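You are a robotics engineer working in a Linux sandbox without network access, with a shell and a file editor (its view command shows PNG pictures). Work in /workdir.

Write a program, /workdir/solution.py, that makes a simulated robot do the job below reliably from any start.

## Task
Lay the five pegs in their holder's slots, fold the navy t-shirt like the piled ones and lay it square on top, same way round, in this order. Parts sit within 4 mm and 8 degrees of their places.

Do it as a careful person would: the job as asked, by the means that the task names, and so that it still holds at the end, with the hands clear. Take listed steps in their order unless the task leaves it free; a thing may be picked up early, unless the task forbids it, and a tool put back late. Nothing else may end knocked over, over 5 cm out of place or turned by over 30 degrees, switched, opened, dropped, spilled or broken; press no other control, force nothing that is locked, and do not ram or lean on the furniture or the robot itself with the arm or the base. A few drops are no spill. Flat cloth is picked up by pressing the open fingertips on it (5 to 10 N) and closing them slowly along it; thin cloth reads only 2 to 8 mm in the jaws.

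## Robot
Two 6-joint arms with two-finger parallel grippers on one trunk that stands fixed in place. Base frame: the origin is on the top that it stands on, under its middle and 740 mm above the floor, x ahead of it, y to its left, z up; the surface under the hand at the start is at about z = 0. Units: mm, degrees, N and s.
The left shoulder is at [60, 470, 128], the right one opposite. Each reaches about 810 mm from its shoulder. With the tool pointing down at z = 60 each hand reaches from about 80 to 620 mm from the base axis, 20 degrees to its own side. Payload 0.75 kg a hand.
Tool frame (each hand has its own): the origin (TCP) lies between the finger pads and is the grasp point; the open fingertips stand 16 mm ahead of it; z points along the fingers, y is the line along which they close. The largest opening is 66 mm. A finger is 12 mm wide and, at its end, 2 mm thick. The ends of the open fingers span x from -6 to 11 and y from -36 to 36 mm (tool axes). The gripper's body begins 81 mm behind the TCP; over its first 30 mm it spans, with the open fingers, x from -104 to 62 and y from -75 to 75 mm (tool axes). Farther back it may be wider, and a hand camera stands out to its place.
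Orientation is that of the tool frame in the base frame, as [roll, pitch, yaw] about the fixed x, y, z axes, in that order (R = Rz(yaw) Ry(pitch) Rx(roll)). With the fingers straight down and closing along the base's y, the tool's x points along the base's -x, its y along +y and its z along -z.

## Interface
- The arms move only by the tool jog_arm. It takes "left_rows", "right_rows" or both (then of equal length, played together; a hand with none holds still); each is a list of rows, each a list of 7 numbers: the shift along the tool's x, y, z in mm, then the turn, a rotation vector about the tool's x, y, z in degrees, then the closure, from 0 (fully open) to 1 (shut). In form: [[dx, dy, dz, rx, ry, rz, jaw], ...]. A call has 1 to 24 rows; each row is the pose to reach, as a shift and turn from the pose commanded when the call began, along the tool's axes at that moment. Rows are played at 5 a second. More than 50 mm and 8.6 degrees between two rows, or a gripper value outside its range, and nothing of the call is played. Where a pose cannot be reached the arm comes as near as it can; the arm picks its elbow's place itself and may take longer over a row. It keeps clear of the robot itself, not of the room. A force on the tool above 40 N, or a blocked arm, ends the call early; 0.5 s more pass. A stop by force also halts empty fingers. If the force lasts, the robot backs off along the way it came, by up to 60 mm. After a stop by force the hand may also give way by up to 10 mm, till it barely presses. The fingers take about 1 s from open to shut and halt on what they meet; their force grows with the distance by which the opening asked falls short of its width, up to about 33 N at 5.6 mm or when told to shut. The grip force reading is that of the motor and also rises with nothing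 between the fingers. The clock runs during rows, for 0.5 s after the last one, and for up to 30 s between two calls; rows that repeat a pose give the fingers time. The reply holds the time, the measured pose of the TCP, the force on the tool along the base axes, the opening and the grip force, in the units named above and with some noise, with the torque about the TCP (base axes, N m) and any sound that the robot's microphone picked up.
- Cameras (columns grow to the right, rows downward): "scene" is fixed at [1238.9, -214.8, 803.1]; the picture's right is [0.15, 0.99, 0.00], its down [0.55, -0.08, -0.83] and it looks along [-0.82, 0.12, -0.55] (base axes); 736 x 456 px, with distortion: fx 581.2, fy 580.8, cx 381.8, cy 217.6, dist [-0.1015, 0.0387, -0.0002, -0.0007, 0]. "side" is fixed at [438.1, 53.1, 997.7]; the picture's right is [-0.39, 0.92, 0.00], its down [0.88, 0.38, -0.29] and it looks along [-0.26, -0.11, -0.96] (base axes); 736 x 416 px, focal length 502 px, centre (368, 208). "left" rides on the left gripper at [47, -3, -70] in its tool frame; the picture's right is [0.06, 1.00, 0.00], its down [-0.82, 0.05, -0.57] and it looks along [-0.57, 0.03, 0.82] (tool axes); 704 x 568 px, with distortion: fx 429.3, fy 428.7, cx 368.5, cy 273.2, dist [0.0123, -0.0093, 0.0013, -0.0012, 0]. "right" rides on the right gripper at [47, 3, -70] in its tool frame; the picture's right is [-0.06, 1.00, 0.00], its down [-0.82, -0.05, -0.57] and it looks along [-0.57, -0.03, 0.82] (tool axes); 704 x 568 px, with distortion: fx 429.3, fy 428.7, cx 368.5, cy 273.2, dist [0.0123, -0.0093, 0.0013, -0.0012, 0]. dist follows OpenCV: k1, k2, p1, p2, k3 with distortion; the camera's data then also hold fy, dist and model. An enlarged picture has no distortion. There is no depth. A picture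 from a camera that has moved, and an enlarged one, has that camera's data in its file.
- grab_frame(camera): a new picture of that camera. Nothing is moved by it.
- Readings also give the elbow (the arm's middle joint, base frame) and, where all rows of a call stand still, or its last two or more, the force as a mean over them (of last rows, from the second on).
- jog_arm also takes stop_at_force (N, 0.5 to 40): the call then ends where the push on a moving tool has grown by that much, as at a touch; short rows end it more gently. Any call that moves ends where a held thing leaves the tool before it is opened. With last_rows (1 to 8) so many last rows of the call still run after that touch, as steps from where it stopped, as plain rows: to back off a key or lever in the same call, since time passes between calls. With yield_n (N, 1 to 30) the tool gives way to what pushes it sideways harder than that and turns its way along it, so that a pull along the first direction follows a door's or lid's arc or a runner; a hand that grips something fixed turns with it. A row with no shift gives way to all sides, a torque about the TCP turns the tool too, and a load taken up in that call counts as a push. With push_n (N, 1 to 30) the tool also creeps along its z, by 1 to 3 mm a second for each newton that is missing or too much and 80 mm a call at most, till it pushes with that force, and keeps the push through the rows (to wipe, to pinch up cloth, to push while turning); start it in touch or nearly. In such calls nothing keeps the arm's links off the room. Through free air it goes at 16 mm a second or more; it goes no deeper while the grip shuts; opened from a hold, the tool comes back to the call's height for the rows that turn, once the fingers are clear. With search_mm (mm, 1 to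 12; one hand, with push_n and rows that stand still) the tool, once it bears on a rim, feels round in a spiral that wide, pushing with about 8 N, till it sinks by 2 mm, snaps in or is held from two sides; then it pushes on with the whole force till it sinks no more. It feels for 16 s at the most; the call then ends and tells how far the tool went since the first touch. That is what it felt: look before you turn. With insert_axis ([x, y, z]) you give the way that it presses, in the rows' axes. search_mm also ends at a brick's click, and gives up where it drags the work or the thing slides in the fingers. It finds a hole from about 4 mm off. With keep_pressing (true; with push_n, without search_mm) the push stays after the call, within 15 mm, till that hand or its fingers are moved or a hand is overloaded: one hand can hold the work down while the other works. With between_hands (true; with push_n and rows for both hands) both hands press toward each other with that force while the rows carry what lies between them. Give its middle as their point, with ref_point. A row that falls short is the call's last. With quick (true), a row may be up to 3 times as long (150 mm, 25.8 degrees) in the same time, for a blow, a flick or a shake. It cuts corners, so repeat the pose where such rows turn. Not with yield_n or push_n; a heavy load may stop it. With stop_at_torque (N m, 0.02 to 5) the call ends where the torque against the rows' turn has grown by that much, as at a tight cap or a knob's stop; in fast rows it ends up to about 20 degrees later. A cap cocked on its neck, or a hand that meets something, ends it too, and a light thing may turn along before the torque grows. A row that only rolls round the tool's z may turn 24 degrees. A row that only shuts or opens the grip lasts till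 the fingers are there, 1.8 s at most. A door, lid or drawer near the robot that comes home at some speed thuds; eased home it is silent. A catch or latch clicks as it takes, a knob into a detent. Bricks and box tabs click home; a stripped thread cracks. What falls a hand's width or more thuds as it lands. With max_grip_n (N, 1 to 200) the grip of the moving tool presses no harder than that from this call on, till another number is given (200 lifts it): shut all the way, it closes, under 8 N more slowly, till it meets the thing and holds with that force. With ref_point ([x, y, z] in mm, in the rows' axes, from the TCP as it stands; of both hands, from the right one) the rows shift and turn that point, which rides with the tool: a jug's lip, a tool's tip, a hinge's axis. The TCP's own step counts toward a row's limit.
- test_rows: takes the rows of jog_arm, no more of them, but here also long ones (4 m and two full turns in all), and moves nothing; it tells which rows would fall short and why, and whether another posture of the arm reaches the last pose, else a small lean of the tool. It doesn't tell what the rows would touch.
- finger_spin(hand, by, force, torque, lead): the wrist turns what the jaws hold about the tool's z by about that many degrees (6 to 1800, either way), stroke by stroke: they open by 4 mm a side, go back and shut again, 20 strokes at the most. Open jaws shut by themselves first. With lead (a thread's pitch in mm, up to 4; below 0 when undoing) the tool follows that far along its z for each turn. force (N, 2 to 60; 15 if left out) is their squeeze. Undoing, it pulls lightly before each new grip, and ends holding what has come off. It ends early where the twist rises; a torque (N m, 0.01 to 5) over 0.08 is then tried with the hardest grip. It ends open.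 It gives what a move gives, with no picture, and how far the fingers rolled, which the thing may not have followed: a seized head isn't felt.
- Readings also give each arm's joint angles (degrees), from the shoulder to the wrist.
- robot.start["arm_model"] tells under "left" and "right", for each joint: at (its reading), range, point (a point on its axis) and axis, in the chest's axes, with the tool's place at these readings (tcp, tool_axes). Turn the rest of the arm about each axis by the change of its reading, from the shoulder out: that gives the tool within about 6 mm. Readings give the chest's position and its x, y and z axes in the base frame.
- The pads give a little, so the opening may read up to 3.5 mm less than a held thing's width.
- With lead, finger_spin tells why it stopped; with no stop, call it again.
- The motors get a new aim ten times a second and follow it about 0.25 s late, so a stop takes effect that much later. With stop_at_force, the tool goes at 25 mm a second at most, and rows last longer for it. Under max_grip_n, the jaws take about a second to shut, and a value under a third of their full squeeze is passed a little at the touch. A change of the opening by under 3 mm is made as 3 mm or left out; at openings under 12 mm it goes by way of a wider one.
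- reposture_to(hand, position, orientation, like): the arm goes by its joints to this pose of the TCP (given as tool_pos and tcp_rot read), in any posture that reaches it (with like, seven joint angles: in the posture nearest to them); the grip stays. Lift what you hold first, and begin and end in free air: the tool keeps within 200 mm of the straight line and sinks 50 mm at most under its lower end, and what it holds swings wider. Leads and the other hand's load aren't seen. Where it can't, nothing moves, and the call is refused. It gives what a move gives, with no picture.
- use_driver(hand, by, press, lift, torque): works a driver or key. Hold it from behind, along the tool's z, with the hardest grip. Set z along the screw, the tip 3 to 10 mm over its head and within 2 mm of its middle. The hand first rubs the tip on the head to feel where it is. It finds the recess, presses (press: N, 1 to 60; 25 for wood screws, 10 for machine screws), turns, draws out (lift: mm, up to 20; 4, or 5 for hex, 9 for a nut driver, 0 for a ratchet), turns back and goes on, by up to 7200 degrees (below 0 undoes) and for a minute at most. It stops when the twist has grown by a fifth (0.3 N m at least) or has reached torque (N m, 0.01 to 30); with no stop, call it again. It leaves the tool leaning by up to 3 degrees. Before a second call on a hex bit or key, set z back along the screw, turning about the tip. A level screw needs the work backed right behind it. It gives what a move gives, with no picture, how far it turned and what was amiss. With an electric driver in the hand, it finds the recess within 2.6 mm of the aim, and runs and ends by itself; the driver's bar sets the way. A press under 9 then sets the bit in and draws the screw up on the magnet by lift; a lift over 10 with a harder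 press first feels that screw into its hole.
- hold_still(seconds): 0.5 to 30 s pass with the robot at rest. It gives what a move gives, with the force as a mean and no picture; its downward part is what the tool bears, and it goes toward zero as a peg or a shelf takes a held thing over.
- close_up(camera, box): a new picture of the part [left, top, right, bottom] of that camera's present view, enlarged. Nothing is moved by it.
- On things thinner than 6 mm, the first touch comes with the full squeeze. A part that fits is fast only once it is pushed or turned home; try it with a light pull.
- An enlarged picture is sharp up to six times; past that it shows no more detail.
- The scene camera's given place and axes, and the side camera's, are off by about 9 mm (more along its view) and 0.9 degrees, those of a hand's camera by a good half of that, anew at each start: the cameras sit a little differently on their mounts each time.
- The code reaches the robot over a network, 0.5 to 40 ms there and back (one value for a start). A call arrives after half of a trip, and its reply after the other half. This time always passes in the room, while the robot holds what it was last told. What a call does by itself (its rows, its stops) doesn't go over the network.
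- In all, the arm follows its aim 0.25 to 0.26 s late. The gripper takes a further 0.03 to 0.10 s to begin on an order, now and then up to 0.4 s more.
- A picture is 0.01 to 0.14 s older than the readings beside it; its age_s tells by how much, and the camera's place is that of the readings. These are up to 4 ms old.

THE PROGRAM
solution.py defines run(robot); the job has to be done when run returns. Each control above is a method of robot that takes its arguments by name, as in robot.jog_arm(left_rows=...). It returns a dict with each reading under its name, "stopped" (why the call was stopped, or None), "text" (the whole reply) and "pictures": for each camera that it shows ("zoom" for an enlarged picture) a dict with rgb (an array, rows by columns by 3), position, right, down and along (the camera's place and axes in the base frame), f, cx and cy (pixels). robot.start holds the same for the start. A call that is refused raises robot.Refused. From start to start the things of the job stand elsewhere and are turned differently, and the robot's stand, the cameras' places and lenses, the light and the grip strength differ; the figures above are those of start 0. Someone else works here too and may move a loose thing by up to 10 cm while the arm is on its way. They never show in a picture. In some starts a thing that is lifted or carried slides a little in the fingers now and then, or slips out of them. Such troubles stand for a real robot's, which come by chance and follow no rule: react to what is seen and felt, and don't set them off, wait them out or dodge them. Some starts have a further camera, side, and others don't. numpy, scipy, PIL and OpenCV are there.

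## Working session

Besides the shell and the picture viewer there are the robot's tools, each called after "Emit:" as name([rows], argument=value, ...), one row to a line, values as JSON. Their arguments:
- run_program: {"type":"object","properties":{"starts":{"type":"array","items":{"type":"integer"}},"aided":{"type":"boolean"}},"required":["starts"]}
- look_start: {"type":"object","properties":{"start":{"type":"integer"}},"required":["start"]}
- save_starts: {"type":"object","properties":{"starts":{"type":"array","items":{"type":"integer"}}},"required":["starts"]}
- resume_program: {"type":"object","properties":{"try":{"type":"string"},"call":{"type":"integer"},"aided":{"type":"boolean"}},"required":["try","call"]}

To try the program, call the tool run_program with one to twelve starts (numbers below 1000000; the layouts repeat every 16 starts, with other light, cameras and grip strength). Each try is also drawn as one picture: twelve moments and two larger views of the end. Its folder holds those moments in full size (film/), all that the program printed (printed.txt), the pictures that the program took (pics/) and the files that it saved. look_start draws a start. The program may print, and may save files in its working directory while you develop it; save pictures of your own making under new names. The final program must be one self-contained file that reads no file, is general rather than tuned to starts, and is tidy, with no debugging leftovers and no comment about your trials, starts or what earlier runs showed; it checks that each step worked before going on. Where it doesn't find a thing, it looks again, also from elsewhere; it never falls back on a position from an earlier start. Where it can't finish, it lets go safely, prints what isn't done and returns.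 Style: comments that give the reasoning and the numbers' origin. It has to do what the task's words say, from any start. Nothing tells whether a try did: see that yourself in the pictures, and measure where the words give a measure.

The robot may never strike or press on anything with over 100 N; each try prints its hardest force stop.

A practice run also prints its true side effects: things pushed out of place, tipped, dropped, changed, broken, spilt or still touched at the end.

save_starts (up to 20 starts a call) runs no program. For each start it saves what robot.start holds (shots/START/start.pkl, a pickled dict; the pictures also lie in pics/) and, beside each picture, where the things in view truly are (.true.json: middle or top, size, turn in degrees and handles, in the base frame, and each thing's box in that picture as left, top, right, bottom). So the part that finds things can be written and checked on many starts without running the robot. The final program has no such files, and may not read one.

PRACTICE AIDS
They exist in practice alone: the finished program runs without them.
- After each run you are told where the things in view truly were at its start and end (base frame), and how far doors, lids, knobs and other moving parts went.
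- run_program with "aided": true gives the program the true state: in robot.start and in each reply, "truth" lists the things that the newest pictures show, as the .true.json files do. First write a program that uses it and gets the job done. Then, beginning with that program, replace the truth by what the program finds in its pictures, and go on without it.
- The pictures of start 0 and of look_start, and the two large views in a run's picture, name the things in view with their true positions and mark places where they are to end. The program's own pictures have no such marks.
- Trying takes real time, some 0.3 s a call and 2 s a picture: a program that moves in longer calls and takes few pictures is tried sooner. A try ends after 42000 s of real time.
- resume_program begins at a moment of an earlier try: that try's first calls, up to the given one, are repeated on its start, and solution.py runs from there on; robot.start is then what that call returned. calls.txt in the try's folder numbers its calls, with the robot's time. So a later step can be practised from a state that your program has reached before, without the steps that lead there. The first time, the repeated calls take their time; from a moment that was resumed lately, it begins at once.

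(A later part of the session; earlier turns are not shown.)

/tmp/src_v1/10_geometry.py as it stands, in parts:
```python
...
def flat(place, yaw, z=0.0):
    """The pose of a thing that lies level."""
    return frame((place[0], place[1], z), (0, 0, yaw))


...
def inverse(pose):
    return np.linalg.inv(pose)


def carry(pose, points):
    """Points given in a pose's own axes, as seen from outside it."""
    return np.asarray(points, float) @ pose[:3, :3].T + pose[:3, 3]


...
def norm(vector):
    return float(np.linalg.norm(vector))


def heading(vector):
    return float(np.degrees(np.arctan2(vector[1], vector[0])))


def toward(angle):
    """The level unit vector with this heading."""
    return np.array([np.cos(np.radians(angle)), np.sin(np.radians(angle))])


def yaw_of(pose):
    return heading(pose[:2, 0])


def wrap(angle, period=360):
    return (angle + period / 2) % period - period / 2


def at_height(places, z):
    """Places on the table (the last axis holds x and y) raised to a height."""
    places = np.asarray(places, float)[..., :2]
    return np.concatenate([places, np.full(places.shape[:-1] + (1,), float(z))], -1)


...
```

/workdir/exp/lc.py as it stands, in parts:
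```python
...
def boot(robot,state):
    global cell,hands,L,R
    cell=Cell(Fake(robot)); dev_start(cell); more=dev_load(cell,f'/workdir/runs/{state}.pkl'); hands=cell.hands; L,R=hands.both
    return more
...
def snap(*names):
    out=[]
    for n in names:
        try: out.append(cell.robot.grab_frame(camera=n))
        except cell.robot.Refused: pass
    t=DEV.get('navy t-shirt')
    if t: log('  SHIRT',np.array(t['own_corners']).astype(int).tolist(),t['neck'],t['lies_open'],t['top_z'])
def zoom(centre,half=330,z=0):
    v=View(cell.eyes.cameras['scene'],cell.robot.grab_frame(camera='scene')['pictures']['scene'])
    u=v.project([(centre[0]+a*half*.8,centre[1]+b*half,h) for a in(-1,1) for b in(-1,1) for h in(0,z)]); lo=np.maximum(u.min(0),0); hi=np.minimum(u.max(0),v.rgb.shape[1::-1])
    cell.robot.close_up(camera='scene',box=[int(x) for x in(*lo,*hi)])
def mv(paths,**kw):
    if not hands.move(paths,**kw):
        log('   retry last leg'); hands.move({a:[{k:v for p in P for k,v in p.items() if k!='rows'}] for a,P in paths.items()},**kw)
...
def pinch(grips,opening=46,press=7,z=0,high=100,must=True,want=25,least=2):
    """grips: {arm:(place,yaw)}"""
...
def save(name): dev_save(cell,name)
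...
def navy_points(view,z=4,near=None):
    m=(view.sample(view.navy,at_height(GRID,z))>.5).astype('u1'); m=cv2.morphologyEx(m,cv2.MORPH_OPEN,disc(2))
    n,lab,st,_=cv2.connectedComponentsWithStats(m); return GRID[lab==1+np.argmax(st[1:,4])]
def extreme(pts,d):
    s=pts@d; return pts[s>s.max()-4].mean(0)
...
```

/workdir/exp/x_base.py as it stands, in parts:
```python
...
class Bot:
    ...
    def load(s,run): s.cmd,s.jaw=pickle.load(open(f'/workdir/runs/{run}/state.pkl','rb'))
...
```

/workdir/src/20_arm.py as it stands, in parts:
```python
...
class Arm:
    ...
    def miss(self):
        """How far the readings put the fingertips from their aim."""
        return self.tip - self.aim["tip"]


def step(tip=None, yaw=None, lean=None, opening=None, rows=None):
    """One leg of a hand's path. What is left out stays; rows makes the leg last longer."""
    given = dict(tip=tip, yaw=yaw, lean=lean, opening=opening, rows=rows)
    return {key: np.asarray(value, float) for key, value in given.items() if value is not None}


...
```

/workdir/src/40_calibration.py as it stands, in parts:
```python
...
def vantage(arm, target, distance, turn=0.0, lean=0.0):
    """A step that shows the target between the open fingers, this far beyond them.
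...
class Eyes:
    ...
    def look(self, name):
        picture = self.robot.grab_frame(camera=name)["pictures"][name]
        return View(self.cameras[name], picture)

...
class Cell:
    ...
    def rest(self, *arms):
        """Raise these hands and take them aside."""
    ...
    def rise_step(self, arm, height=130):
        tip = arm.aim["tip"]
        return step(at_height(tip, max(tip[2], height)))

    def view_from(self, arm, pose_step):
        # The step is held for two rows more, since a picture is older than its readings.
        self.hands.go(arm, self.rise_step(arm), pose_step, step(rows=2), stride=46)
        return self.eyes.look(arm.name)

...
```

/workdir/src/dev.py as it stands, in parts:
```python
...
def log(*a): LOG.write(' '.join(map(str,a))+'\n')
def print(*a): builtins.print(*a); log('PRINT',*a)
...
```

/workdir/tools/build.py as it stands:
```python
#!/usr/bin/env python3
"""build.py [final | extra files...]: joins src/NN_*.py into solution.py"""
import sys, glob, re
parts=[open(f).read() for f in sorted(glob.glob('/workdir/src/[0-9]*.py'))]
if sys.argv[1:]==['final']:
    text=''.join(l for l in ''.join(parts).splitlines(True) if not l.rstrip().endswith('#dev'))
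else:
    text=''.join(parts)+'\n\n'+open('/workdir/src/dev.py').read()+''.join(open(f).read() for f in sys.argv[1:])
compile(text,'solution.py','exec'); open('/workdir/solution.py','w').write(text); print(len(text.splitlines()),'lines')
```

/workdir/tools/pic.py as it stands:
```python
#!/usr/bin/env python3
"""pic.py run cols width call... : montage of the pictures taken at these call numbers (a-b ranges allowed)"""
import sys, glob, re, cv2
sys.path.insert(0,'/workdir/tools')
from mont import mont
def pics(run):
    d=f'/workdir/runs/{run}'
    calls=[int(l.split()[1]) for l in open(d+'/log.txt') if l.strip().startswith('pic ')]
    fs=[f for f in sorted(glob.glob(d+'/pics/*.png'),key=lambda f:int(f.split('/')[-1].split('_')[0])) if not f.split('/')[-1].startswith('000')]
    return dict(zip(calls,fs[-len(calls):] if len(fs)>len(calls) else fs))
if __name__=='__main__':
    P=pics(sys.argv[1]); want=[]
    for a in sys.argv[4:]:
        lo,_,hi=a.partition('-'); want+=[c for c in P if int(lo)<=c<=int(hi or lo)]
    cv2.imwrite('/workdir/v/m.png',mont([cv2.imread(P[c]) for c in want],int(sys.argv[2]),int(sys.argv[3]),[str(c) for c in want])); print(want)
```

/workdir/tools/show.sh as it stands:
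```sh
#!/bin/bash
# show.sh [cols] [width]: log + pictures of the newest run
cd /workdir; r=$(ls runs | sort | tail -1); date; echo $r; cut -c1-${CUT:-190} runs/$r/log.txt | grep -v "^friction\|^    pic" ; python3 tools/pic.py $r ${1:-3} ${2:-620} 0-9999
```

View /workdir/v/m.png

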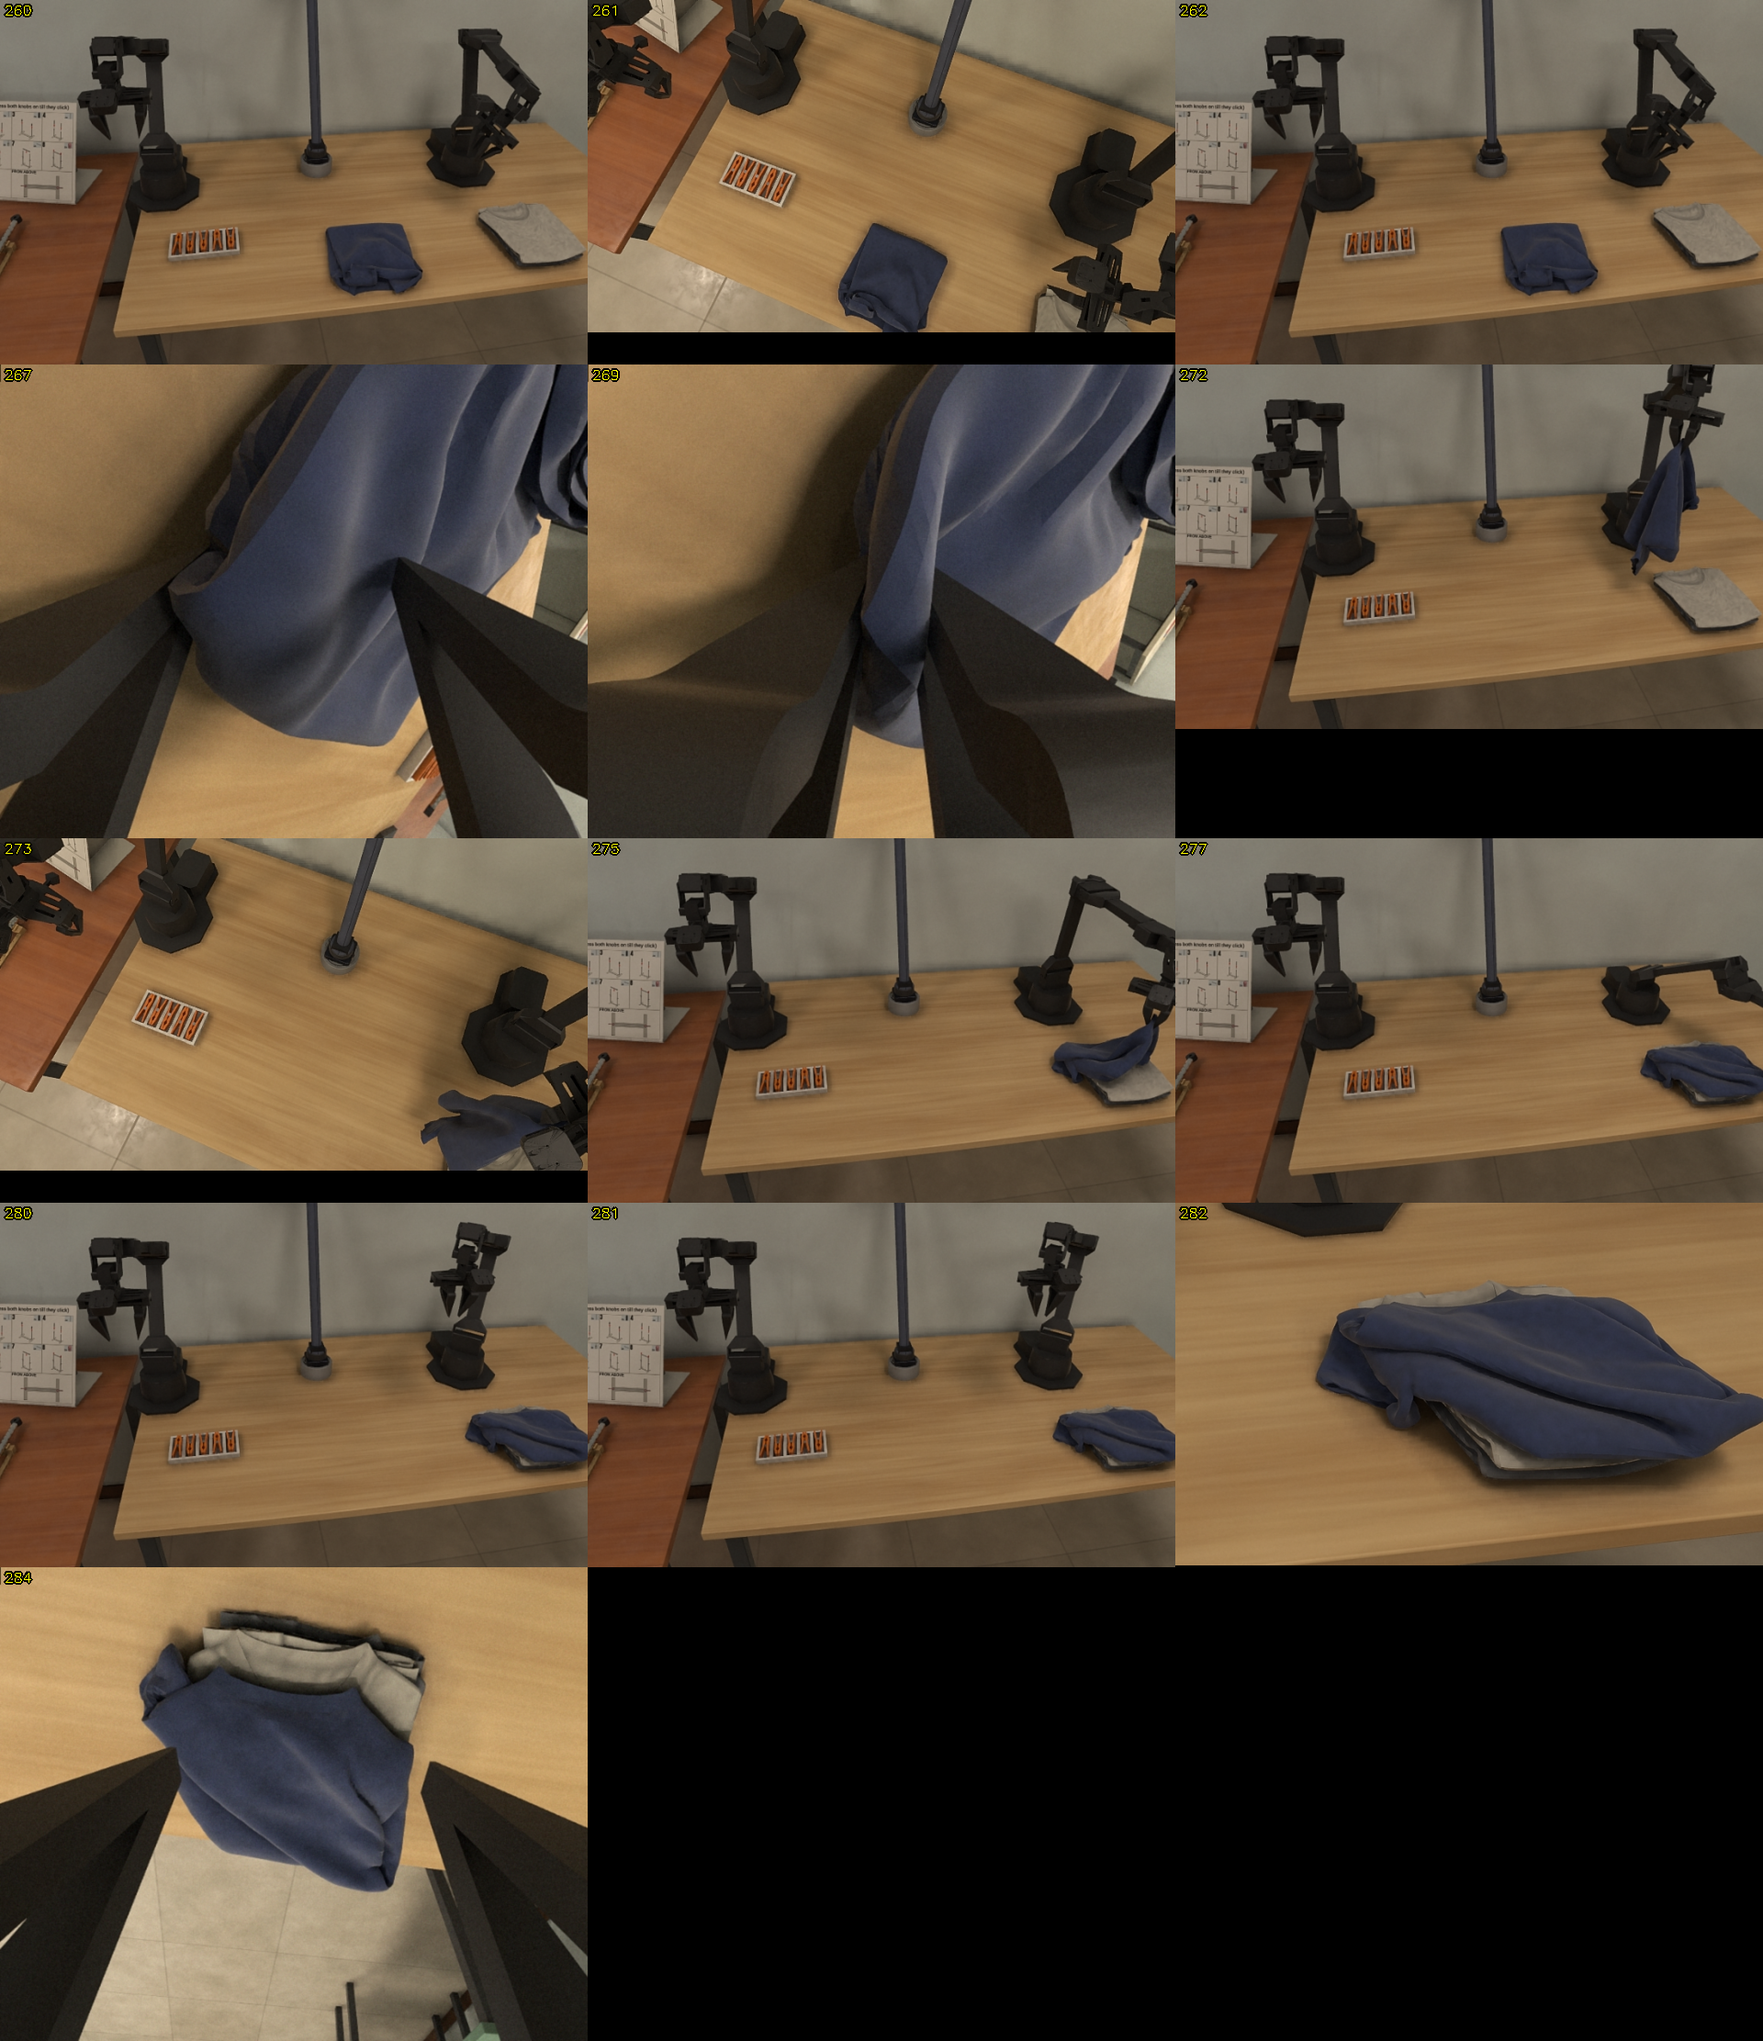

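```bash
cd /workdir
cat >> exp/lc.py <<'EOF'
def piled():
    P=sorted([t for t in DEV['truth'] if t['name']=='piled t-shirt'],key=lambda t:t['centre'][2]); log('PILE',[(t['centre'],t['yaw']) for t in P])
    return [flat(t['centre'],t['yaw']-90) for t in P]
def stroke(arm,now,goal,half=(122,107),c=130,lean=25,z=9):
    rel=inverse(now)@goal; th=yaw_of(rel); v=toward(heading(rel[:2,3])-th/2); L_=norm(rel[:2,3])
    k=int(np.round(heading(v)/90))%4; n=toward(90*k); t=toward(90*k+90); d=half[k%2]; w=half[1-k%2]
    cr=lambda a,b:a[0]*b[1]-a[1]*b[0]
    s=(c*c*np.radians(th)/L_+d*cr(n,v))/cr(t,v); log('STROKE side',k,'alpha',wrap(heading(v)-90*k),'s',s,'len',L_,'turn',th); s=np.clip(s,-(w-42),w-42)
    p=-(d+4)*n+s*t
    def at(f,back=0,h=z):
        mid=flat(f*L_*toward(heading(v)+f*th/2),f*th); P=now@mid; yaw=yaw_of(P)+90*k
        return step(at_height(carry(P,at_height(p-back*v,0)),h),yaw,lean*toward(yaw),66)
    mv({arm:[cell.rise_step(arm,150),at(0,35,150),at(0,35,z+6)]},stride=46)
    mv({arm:[at(0,30)]+[at(f) for f in np.linspace(0,1,5)]},stride=22); log('PUSHED',arm.miss(),arm.force); cell.eyes.look(arm.name)
    mv({arm:[at(1,25,z+10),at(1,25,150)]},stride=40)
EOF
cat > exp/e18.py <<'EOF'
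def main(robot):
    boot(robot,'032_start0/s1')
    cell.view_from(L,vantage(L,(412,508),300)); home,top=piled()
    stroke(L,home,flat((285,322),-8))
    cell.view_from(L,vantage(L,(290,320),300)); snap('scene','side'); low,top=piled(); save('s2')
    v=cell.eyes.look('scene'); P=navy_points(v,z=12); a=extreme(P,toward(135)); b=extreme(P,toward(-135)); log('CORNERS',a,b)
    pinch({L:(a+(10,-6),-90),R:(b+(10,-4),90)},opening=52,high=90,want=24,z=3); cell.eyes.look('left'); cell.eyes.look('right'); save('s3')
    gl,gr=L.tip,R.tip; D=gl[1]-gr[1]+6
    psi=yaw_of(top)
    def both(u,z,**k): return {L:step(at_height(carry(top,(u,D/2,0)),z),psi-90,**k),R:step(at_height(carry(top,(u,-D/2,0)),z),psi+90,**k)}
    def play(legs,**k): mv({a:[l[a] for l in legs] for a in(L,R)},**k)
    up=lambda dx,z:{L:step((gl[0]+dx,gl[1]+3,z)),R:step((gr[0]+dx,gr[1]-3,z))}
    play([up(25,90),up(90,200),up(110,270),up(60,310),both(-125,310),{L:step(rows=2),R:step(rows=2)}],stride=35); snap('scene','side'); log('W',L.width,R.width); save('s4')
    play([both(-120,272),both(-70,245),both(40,135),both(90,80),both(108,58)],stride=28); snap('scene'); log('END',L.miss(),R.miss(),R.aim['lean'])
    play([both(108,58,opening=30,rows=2),both(140,62,rows=3),both(140,140)])
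    cell.rest(R); cell.view_from(L,vantage(L,top[:2,3],300)); snap('scene','side'); zoom(top[:2,3],200,80); low,top=piled(); save('s5')
    stroke(L,low,home,lean=32); cell.view_from(L,vantage(L,(412,508),300)); piled(); snap('scene'); save('s6')
EOF
python3 tools/build.py exp/lc.py exp/e18.py; python3 - <<'EOF'
import json
print([t for t in json.load(open('/workdir/shots/13/pics/000_scene.true.json'))['things'] if 'piled' in t['name']])
EOF
```

```text
1541 lines
[{'name': 'piled t-shirt', 'centre': [351.0, 345.0, 31.0], 'size': [215.0, 244.0, 21.0], 'yaw': 104.0, 'tilt': 0, 'foot_top_z': [21.0, 41.0], 'box': [469, 221, 605, 325]}, {'name': 'piled t-shirt', 'centre': [337.0, 344.0, 10.0], 'size': [215.0, 244.0, 21.0], 'yaw': 101.0, 'tilt': 0, 'foot_top_z': [-2.0, 22.0], 'box': [470, 251, 601, 326]}]
```

Emit:
resume_program(try="032_start0", call=261, aided=true)

```text
start 0: the program crashed; ended at 494 s after 19 calls; force stops 0; side effects: ft pile was pushed out of place; ft tee is still touched; picture: runs/033_start0/film.png
truly, at the start (base frame, mm): peg holder middle [325.0, -342.0, 8.0], turned -177.0 degrees; line peg middle [430.0, 59.0, 8.0], turned 112.0 degrees; line peg middle [368.0, -62.0, 8.0], turned 111.0 degrees; line peg middle [438.0, -167.0, 8.0], turned -122.0 degrees; line peg middle [212.0, 54.0, 8.0], turned -133.0 degrees; line peg middle [240.0, -16.0, 8.0], turned 10.0 degrees; navy t-shirt middle [371.0, 252.0, 26.0], its own corners (two of the hem, then the upper outer ends) [[427.0, 272.0, 6.0], [398.0, 227.0, 2.0], [363.0, 286.0, 1.0], [363.0, 106.0, 7.0]], the middle of its top edge [329.0, 216.0, 2.0], 20% lying open
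truly, at the end (base frame, mm): peg holder middle [322.0, -343.0, 8.0], turned -178.0 degrees; line peg middle [319.0, -274.0, 14.0], turned 1.0 degrees; line peg middle [322.0, -377.0, 14.0], turned 2.0 degrees; line peg middle [324.0, -408.0, 14.0], turned 179.0 degrees; line peg middle [322.0, -309.0, 14.0], turned -178.0 degrees; line peg middle [321.0, -344.0, 14.0], turned 2.0 degrees; navy t-shirt middle [261.0, 312.0, 225.0], its own corners (two of the hem, then the upper outer ends) [[285.0, 363.0, 105.0], [255.0, 261.0, 94.0], [277.0, 306.0, 226.0], [279.0, 347.0, 187.0]], the middle of its top edge [231.0, 288.0, 105.0], 9% lying open; piled t-shirt middle [383.0, 305.0, 31.0], turned 86.0 degrees; piled t-shirt middle [373.0, 314.0, 10.0], turned 83.0 degrees
Traceback (most recent call last):
  File "solution.py", line 1459, in run
    try: main(robot)
         ~~~~^^^^^^^
  File "solution.py", line 1538, in main
    play([both(-120,272),both(-70,245),both(40,135),both(90,80),both(108,58)],stride=28); snap('scene'); log('END',L.miss(),R.miss(),R.aim['lean'])
    ~~~~^^^^^^^^^^^^^^^^^^^^^^^^^^^^^^^^^^^^^^^^^^^^^^^^^^^^^^^^^^^^^^^^^^^^^^^^^^^^^^^^
  File "solution.py", line 1535, in play
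    def play(legs,**k): mv({a:[l[a] for l in legs] for a in(L,R)},**k)
                        ~~^^^^^^^^^^^^^^^^^^^^^^^^^^^^^^^^^^^^^^^^^^^^
  File "solution.py", line 1429, in mv
    if not hands.move(paths,**kw):
           ~~~~~~~~~~^^^^^^^^^^^^
  File "solution.py", line 294, in move
    poses = {arm: arm.commands_for(aims[arm]) for arm in paths}
                  ~~~~~~~~~~~~~~~~^^^^^^^^^^^
  File "solution.py", line 229, in commands_for
    joints = self.readings_for(self.pose_for(aim))
                               ~~~~~~~~~~~~~^^^^^
  File "solution.py", line 223, in pose_for
    self.lean_needed(aim["tip"], aim["yaw"], aim["lean"]))
    ~~~~~~~~~~~~~~~~^^^^^^^^^^^^^^^^^^^^^^^^^^^^^^^^^^^^^
  File "solution.py", line 219, in lean_needed
    raise Setback(f"the {self.name} hand cannot reach {np.round(tip)}")
<run_path>.Setback: the right hand cannot reach [476. 212.  69.]
```

```bash
cd /workdir; tools/show.sh 3 600
```

```text
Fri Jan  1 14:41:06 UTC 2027
033_start0
    t=466.6 w=171 #262 n=18 l tip=[277.5 491.9 262.7] miss=[-0.3 -1.6 -4.3] F=[-1.4 -0.6 -1.2] w=64.0
PILE [([399.0, 513.0, 10.0], 91.0), ([412.0, 508.0, 31.0], 94.0)]
STROKE side 3 alpha -27.33122990755419 s 68.73491705490893 len 222.43425995111457 turn -8.999999999999998
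    t=471.0 w=175 #264 n=19 l tip=[479.5 653.7   7. ] miss=[-1.8 -2.9 -8. ] F=[1.  1.6 1.4] w=64.0
    t=474.6 w=180 #265 n=15 l tip=[367.2 422.4   5.4] miss=[-1.3  0.  -3.6] F=[ 3.7  1.4 -1.8] w=64.0
PUSHED [-1.3  0.  -3.6] [ 3.7  1.4 -1.8]
    t=476.2 w=183 #267 n=5 l tip=[381.7 439.9 145.8] miss=[-1.2 -2.8 -4.2] F=[-0.5  0.7 -1.9] w=64.0
    t=479.5 w=185 #268 n=14 l tip=[225.4 361.5 286.1] miss=[-0.5 -0.3 -3.1] F=[-1.5  1.  -2.7] w=64.0
  SHIRT [[547, 103, 2], [506, 45, 42], [381, 59, 15], [415, 108, 22]] [531.0, 57.0, 2.0] 0.26 52.0
PILE [([373.0, 314.0, 10.0], 83.0), ([383.0, 305.0, 31.0], 86.0)]
SAVED s2 after call 271
CORNERS [323.  170.3] [313.4 -15.1]
    t=483.4 w=193 #273 n=16 l tip=[328.3 164.9  14.8] miss=[-4.7  0.6 -4.2] F=[-0.2 -0.6  2.2] w=52.1
    t=483.4 w=193 #273 n=16 r tip=[322.6 -18.5  15.9] miss=[-0.8  0.6 -3.1] F=[0.4 0.2 2.1] w=51.4
    t=484.2 w=202 #274 n=1 l tip=[331.6 163.8   8.5] miss=[-1.4 -0.6 -1.5] F=[-4.3  1.8  4.6] w=52.1
    t=484.2 w=202 #274 n=1 r tip=[322.6 -18.    8.4] miss=[-0.8  1.1 -1.6] F=[-0.5 -0.7  2.9] w=51.4
    t=488.1 w=263 #275 n=7 l tip=[336.1 158.5   6.2] miss=[ 3.1 -5.9 -3.8] F=[-0.7  1.1  8.1] w=5.9
    t=488.1 w=263 #275 n=7 r tip=[328.4  -7.4   5.9] miss=[ 5.  11.6 -4.1] F=[-2.5 -5.5  9.1] w=6.3
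PINCH 0 3.9 [('left', 5.9, array([336.1, 158.5,   6.2]), array([ 3.1, -5.9]), 24), ('right', 6.3, array([328.4,  -7.4,   5.9]), array([ 5. , 11.6]), 24)]
SAVED s3 after call 277
    t=493.4 w=325 #278 n=23 l tip=[267.1 397.1 311.7] miss=[ 2.8 -2.3  1.7] F=[ 1.7 -1.3  0.2] w=5.6
    t=493.4 w=325 #278 n=23 r tip=[237.7 232.4 305.5] miss=[-14.6   4.4  -4.5] F=[-3.1 -6.6 -2.5] w=6.3
  SHIRT [[286, 363, 105], [256, 261, 94], [277, 306, 226], [279, 347, 187]] [232.0, 288.0, 105.0] 0.09 336.0
W 5.6 6.3
SAVED s4 after call 280
[263, 266, 269, 270, 271, 272, 276, 277, 279, 280]
```

View /workdir/v/m.png

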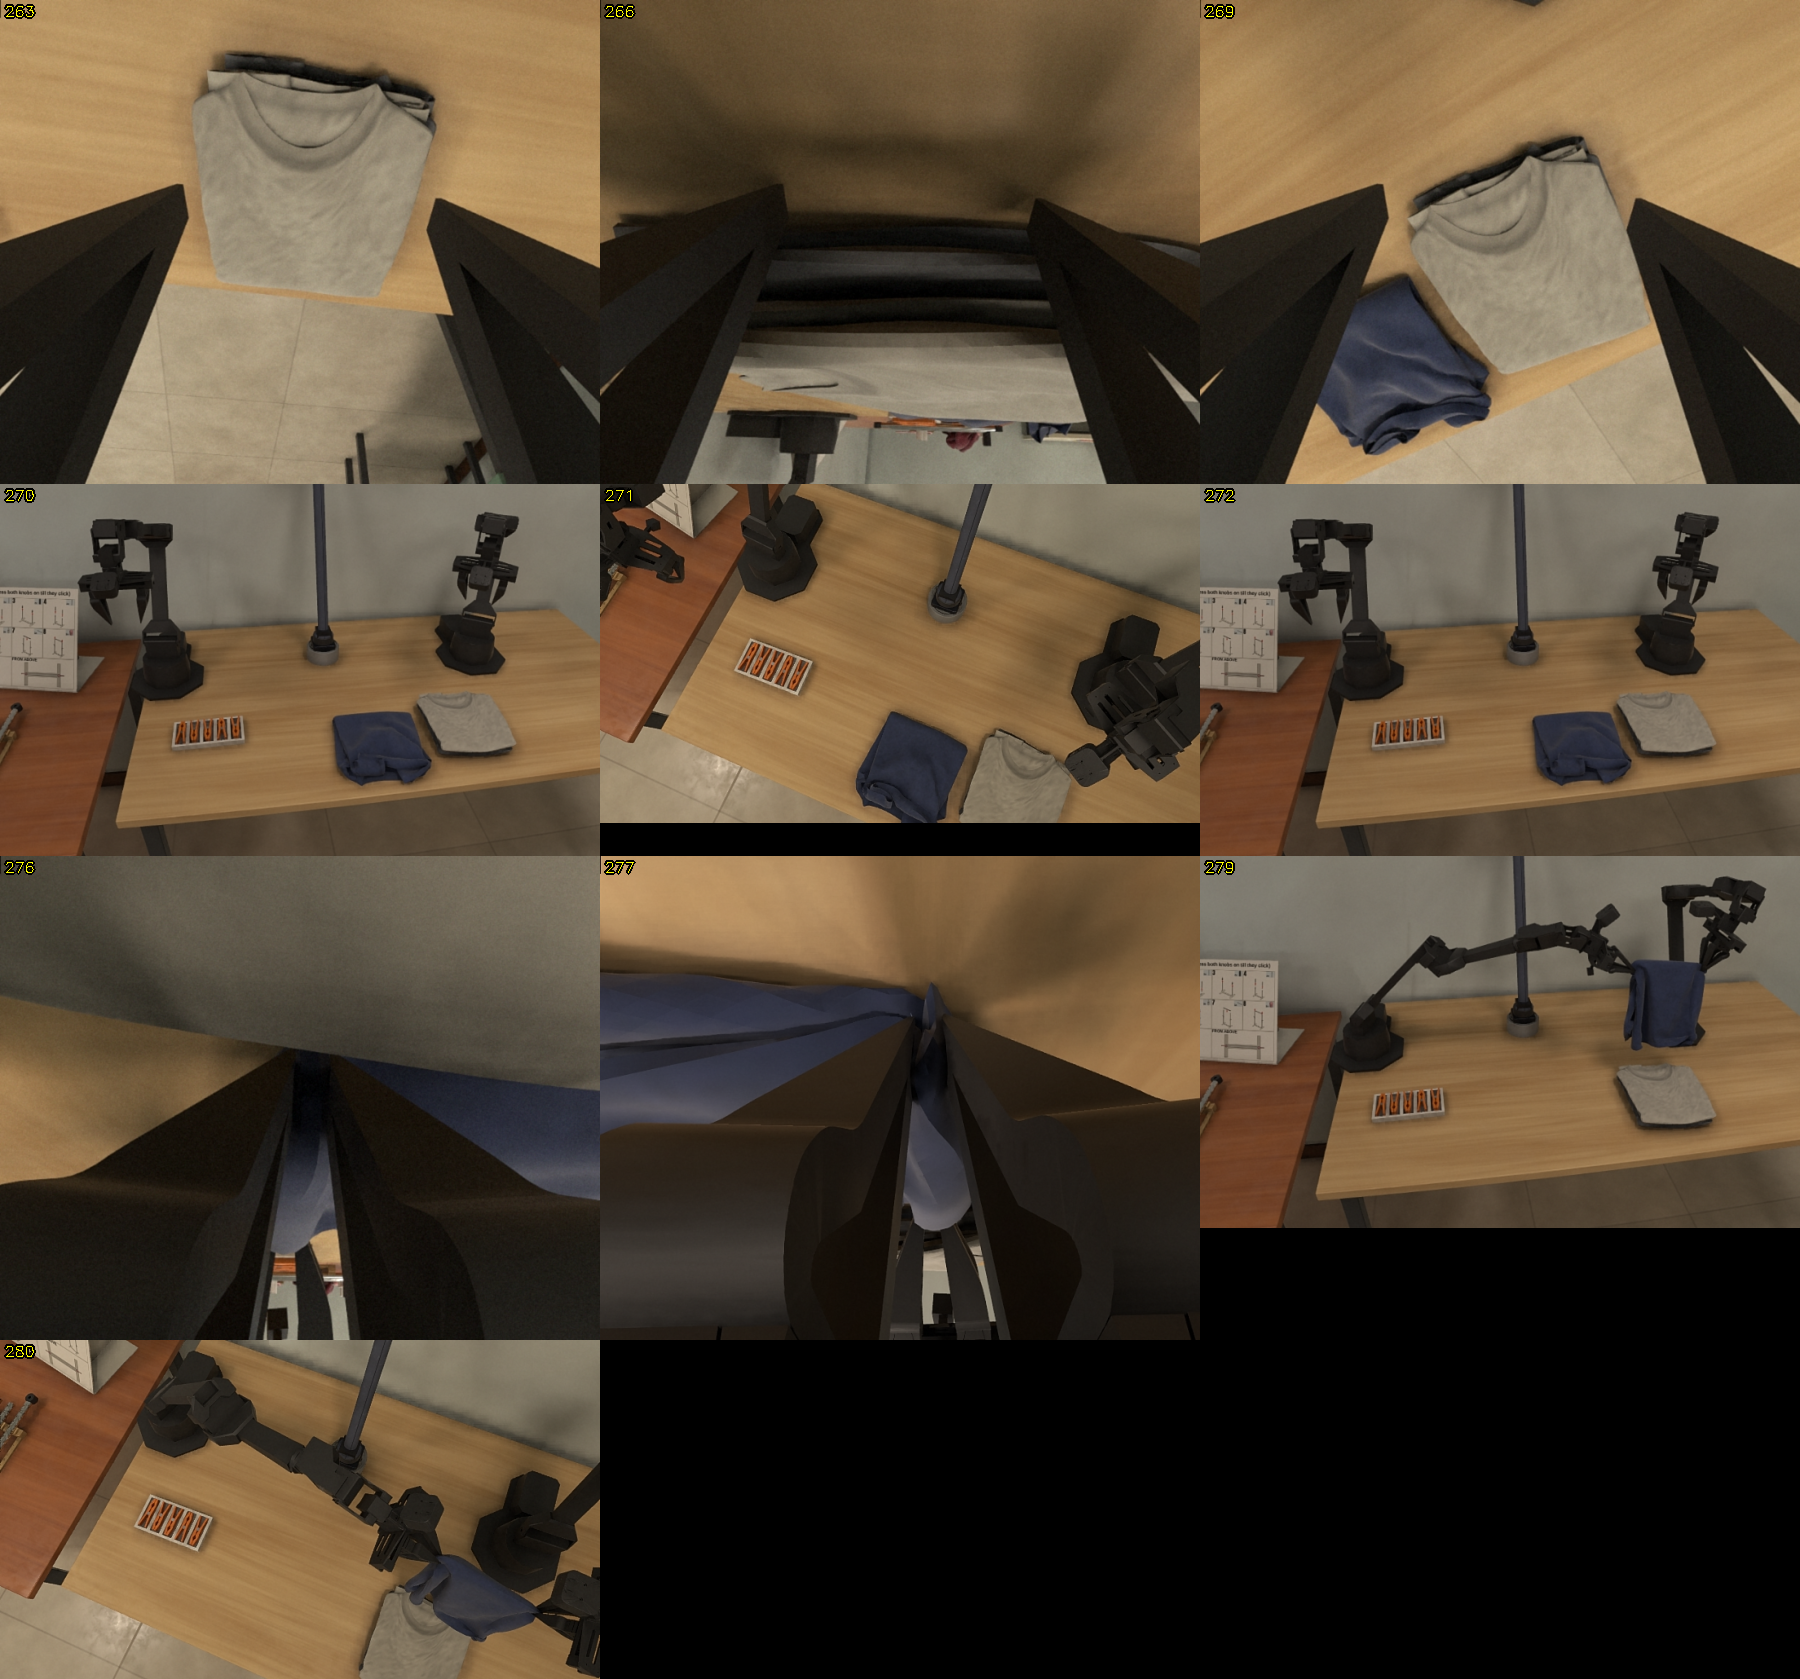

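```bash
cd /workdir
cat >> exp/lc.py <<'EOF'
def stroke(arm,now,k,length,turn,half=(122,107),c=140,lean=25,z=11):
    F=now@flat((0,0),90*k); d=half[k%2]; w=half[1-k%2]; s=np.clip(-c*c*np.radians(turn)/length,42-w,w-42); log('STROKE',k,length,turn,s)
    def at(f,back=0,h=z):
        P=F@flat(f*length*np.sinc(f*turn/360)*toward(f*turn/2),f*turn); yaw=yaw_of(P)
        return step(at_height(carry(P,(-d-4-back,s,0)),h),yaw,lean*toward(yaw),66)
    mv({arm:[cell.rise_step(arm,150),at(0,35,150),at(0,35,z+8)]},stride=46)
    mv({arm:[at(0,25)]+[at(f) for f in np.linspace(0,1,5)]},stride=22); log('PUSHED',arm.miss(),arm.force)
    mv({arm:[at(1,25,z+10),at(1,25,150)]},stride=40)
EOF
cat > exp/e18.py <<'EOF'
def main(robot):
    boot(robot,'032_start0/s1')
    cell.view_from(L,vantage(L,(412,508),300)); home,top=piled()
    stroke(L,home,2,100,0,lean=10); cell.view_from(L,vantage(L,(320,508),300)); low,top=piled()
    stroke(L,low,3,178,-14)
    cell.view_from(L,vantage(L,(290,320),300)); snap('scene'); low,top=piled(); save('s2')
    v=cell.eyes.look('scene'); P=navy_points(v,z=12); a=extreme(P,toward(135)); b=extreme(P,toward(-135)); log('CORNERS',a,b)
    pinch({L:(a+(10,0),-90),R:(b+(10,-10),90)},opening=52,high=90,want=20,z=3); save('s3')
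    gl,gr=L.tip,R.tip; D=gl[1]-gr[1]+6
    psi=yaw_of(top)
    def both(u,z,**k): return {L:step(at_height(carry(top,(u,D/2,0)),z),psi-90,**k),R:step(at_height(carry(top,(u,-D/2,0)),z),psi+90,**k)}
    def play(legs,**k): mv({a:[l[a] for l in legs] for a in(L,R)},**k)
    up=lambda dx,z:{L:step((gl[0]+dx,gl[1]+3,z)),R:step((gr[0]+dx,gr[1]-3,z))}
    play([up(25,90),up(90,200),up(110,270),up(60,300),both(-115,295),{L:step(rows=2),R:step(rows=2)}],stride=35); snap('scene','side'); log('W',L.width,R.width); save('s4')
    play([both(-112,255),both(-70,228),both(40,125),both(88,75),both(104,56)],stride=28); snap('scene'); log('END',L.miss(),R.miss(),R.aim['lean'])
    play([both(104,56,opening=30,rows=2),both(130,60,rows=3),both(120,140)])
    cell.rest(R); cell.view_from(L,vantage(L,top[:2,3],300)); snap('scene','side'); zoom(top[:2,3],200,80); low,top=piled(); save('s5')
    stroke(L,low,0,100,0,lean=20); cell.view_from(L,vantage(L,top[:2,3]+(100,0),300)); low,top=piled()
    stroke(L,low,1,205,14,lean=32); cell.view_from(L,vantage(L,(412,508),300)); piled(); snap('scene'); save('s6')
EOF
python3 tools/build.py exp/lc.py exp/e18.py
```

```text
1551 lines
```

Emit:
resume_program(try="032_start0", call=261, aided=true)

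```text
start 0: the program ran to its end; ended at 551 s after 44 calls; force stops 0; side effects: ft pile was pushed out of place; picture: runs/034_start0/film.png
truly, at the start (base frame, mm): peg holder middle [325.0, -342.0, 8.0], turned -177.0 degrees; line peg middle [430.0, 59.0, 8.0], turned 112.0 degrees; line peg middle [368.0, -62.0, 8.0], turned 111.0 degrees; line peg middle [438.0, -167.0, 8.0], turned -122.0 degrees; line peg middle [212.0, 54.0, 8.0], turned -133.0 degrees; line peg middle [240.0, -16.0, 8.0], turned 10.0 degrees; navy t-shirt middle [371.0, 252.0, 26.0], its own corners (two of the hem, then the upper outer ends) [[427.0, 272.0, 6.0], [398.0, 227.0, 2.0], [363.0, 286.0, 1.0], [363.0, 106.0, 7.0]], the middle of its top edge [329.0, 216.0, 2.0], 20% lying open
truly, at the end (base frame, mm): peg holder middle [322.0, -343.0, 8.0], turned -178.0 degrees; line peg middle [319.0, -274.0, 14.0], turned 1.0 degrees; line peg middle [322.0, -377.0, 14.0], turned 2.0 degrees; line peg middle [324.0, -408.0, 14.0], turned 179.0 degrees; line peg middle [322.0, -309.0, 14.0], turned -178.0 degrees; line peg middle [321.0, -344.0, 14.0], turned 2.0 degrees; navy t-shirt middle [370.0, 535.0, 56.0], its own corners (two of the hem, then the upper outer ends) [[252.0, 569.0, 45.0], [262.0, 470.0, 47.0], [376.0, 526.0, 57.0], [358.0, 573.0, 53.0]], the middle of its top edge [261.0, 513.0, 54.0], 25% lying open; piled t-shirt middle [330.0, 529.0, 31.0], turned 97.0 degrees; piled t-shirt middle [323.0, 528.0, 10.0], turned 95.0 degrees
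```

```bash
cd /workdir; tools/show.sh 4 480 | grep -v "^    t=" ; grep '!!' runs/034_start0/log.txt | cut -c1-250
```

```text
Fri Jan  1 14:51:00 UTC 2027
034_start0
PILE [([399.0, 513.0, 10.0], 91.0), ([412.0, 508.0, 31.0], 94.0)]
STROKE 2 100 0 -0.0
PUSHED [-0.4 -1.4 -5.7] [ 5.3 -0.5 -1.6]
PILE [([296.0, 503.0, 10.0], 94.0), ([298.0, 502.0, 31.0], 96.0)]
STROKE 3 178 -14 26.905525098159778
PUSHED [2.6 6.1 3.7] [ 1.1  7.8 11.5]
  SHIRT [[547, 103, 2], [506, 45, 42], [381, 59, 15], [415, 108, 22]] [531.0, 57.0, 2.0] 0.26 52.0
PILE [([302.0, 339.0, 10.0], 85.0), ([300.0, 329.0, 31.0], 87.0)]
SAVED s2 after call 276
CORNERS [322.9 170. ] [313.4 -15.1]
PINCH 0 7.6 [('left', 8.0, array([338.1, 164.6,   4.4]), array([ 5.2, -5.4]), 20), ('right', 6.6, array([326.5, -15.7,   4.4]), array([3.1, 9.3]), 20)]
SAVED s3 after call 280
  SHIRT [[215, 380, 93], [214, 282, 84], [196, 322, 239], [203, 372, 217]] [196.0, 322.0, 104.0] 0.1 324.0
W 8.0 4.5
SAVED s4 after call 284
  SHIRT [[226, 384, 52], [225, 283, 50], [345, 317, 57], [335, 367, 52]] [231.0, 324.0, 59.0] 0.22 89.0
END [-0.5 -4.3  0.4] [-10.1   6.9  -0.9] [ 0. 20.]
  SHIRT [[225, 384, 51], [224, 283, 49], [345, 317, 57], [335, 367, 53]] [230.0, 324.0, 57.0] 0.24 86.0
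PILE [([303.0, 338.0, 10.0], 85.0), ([300.0, 329.0, 31.0], 87.0)]
SAVED s5 after call 294
STROKE 0 100 0 -0.0
PUSHED [-135.9   14.5   76. ] [ 1.3 -0.1  2.4]
PILE [([334.0, 333.0, 10.0], 86.0), ([337.0, 324.0, 31.0], 89.0)]
STROKE 1 205 14 -23.361870573036295
PUSHED [-2.6 -2.4 -1.8] [ 3.3 -2.8 -2.7]
PILE [([323.0, 528.0, 10.0], 95.0), ([330.0, 529.0, 31.0], 97.0)]
  SHIRT [[252, 569, 45], [262, 470, 47], [376, 526, 57], [358, 573, 53]] [261.0, 513.0, 54.0] 0.25 84.0
SAVED s6 after call 305
[263, 270, 275, 276, 277, 283, 284, 286, 290, 291, 292, 293, 294, 299, 304, 305]
    t=532.9 w=367 #295 n=10 l tip=[141.2 354.8  87.2] miss=[-1.4  2.7 68.2] F=[ 0.7 -0.7  2.8] w=66.1 !! None ["left hand out of reach, approached as far as the arm can: row 9 (row 9: the arm would meet the robot's body; short by 27.0 mm and 0.0 degr
    t=533.6 w=367 #296 n=12 l tip=[141.2 354.8  87. ] miss=[-135.9   14.5   76. ] F=[ 1.3 -0.1  2.4] w=66.1 !! None ["left hand out of reach, approached as far as the arm can: row 1 (row 1: the arm would meet the robot's body; short by 39.0 mm and 0.
```

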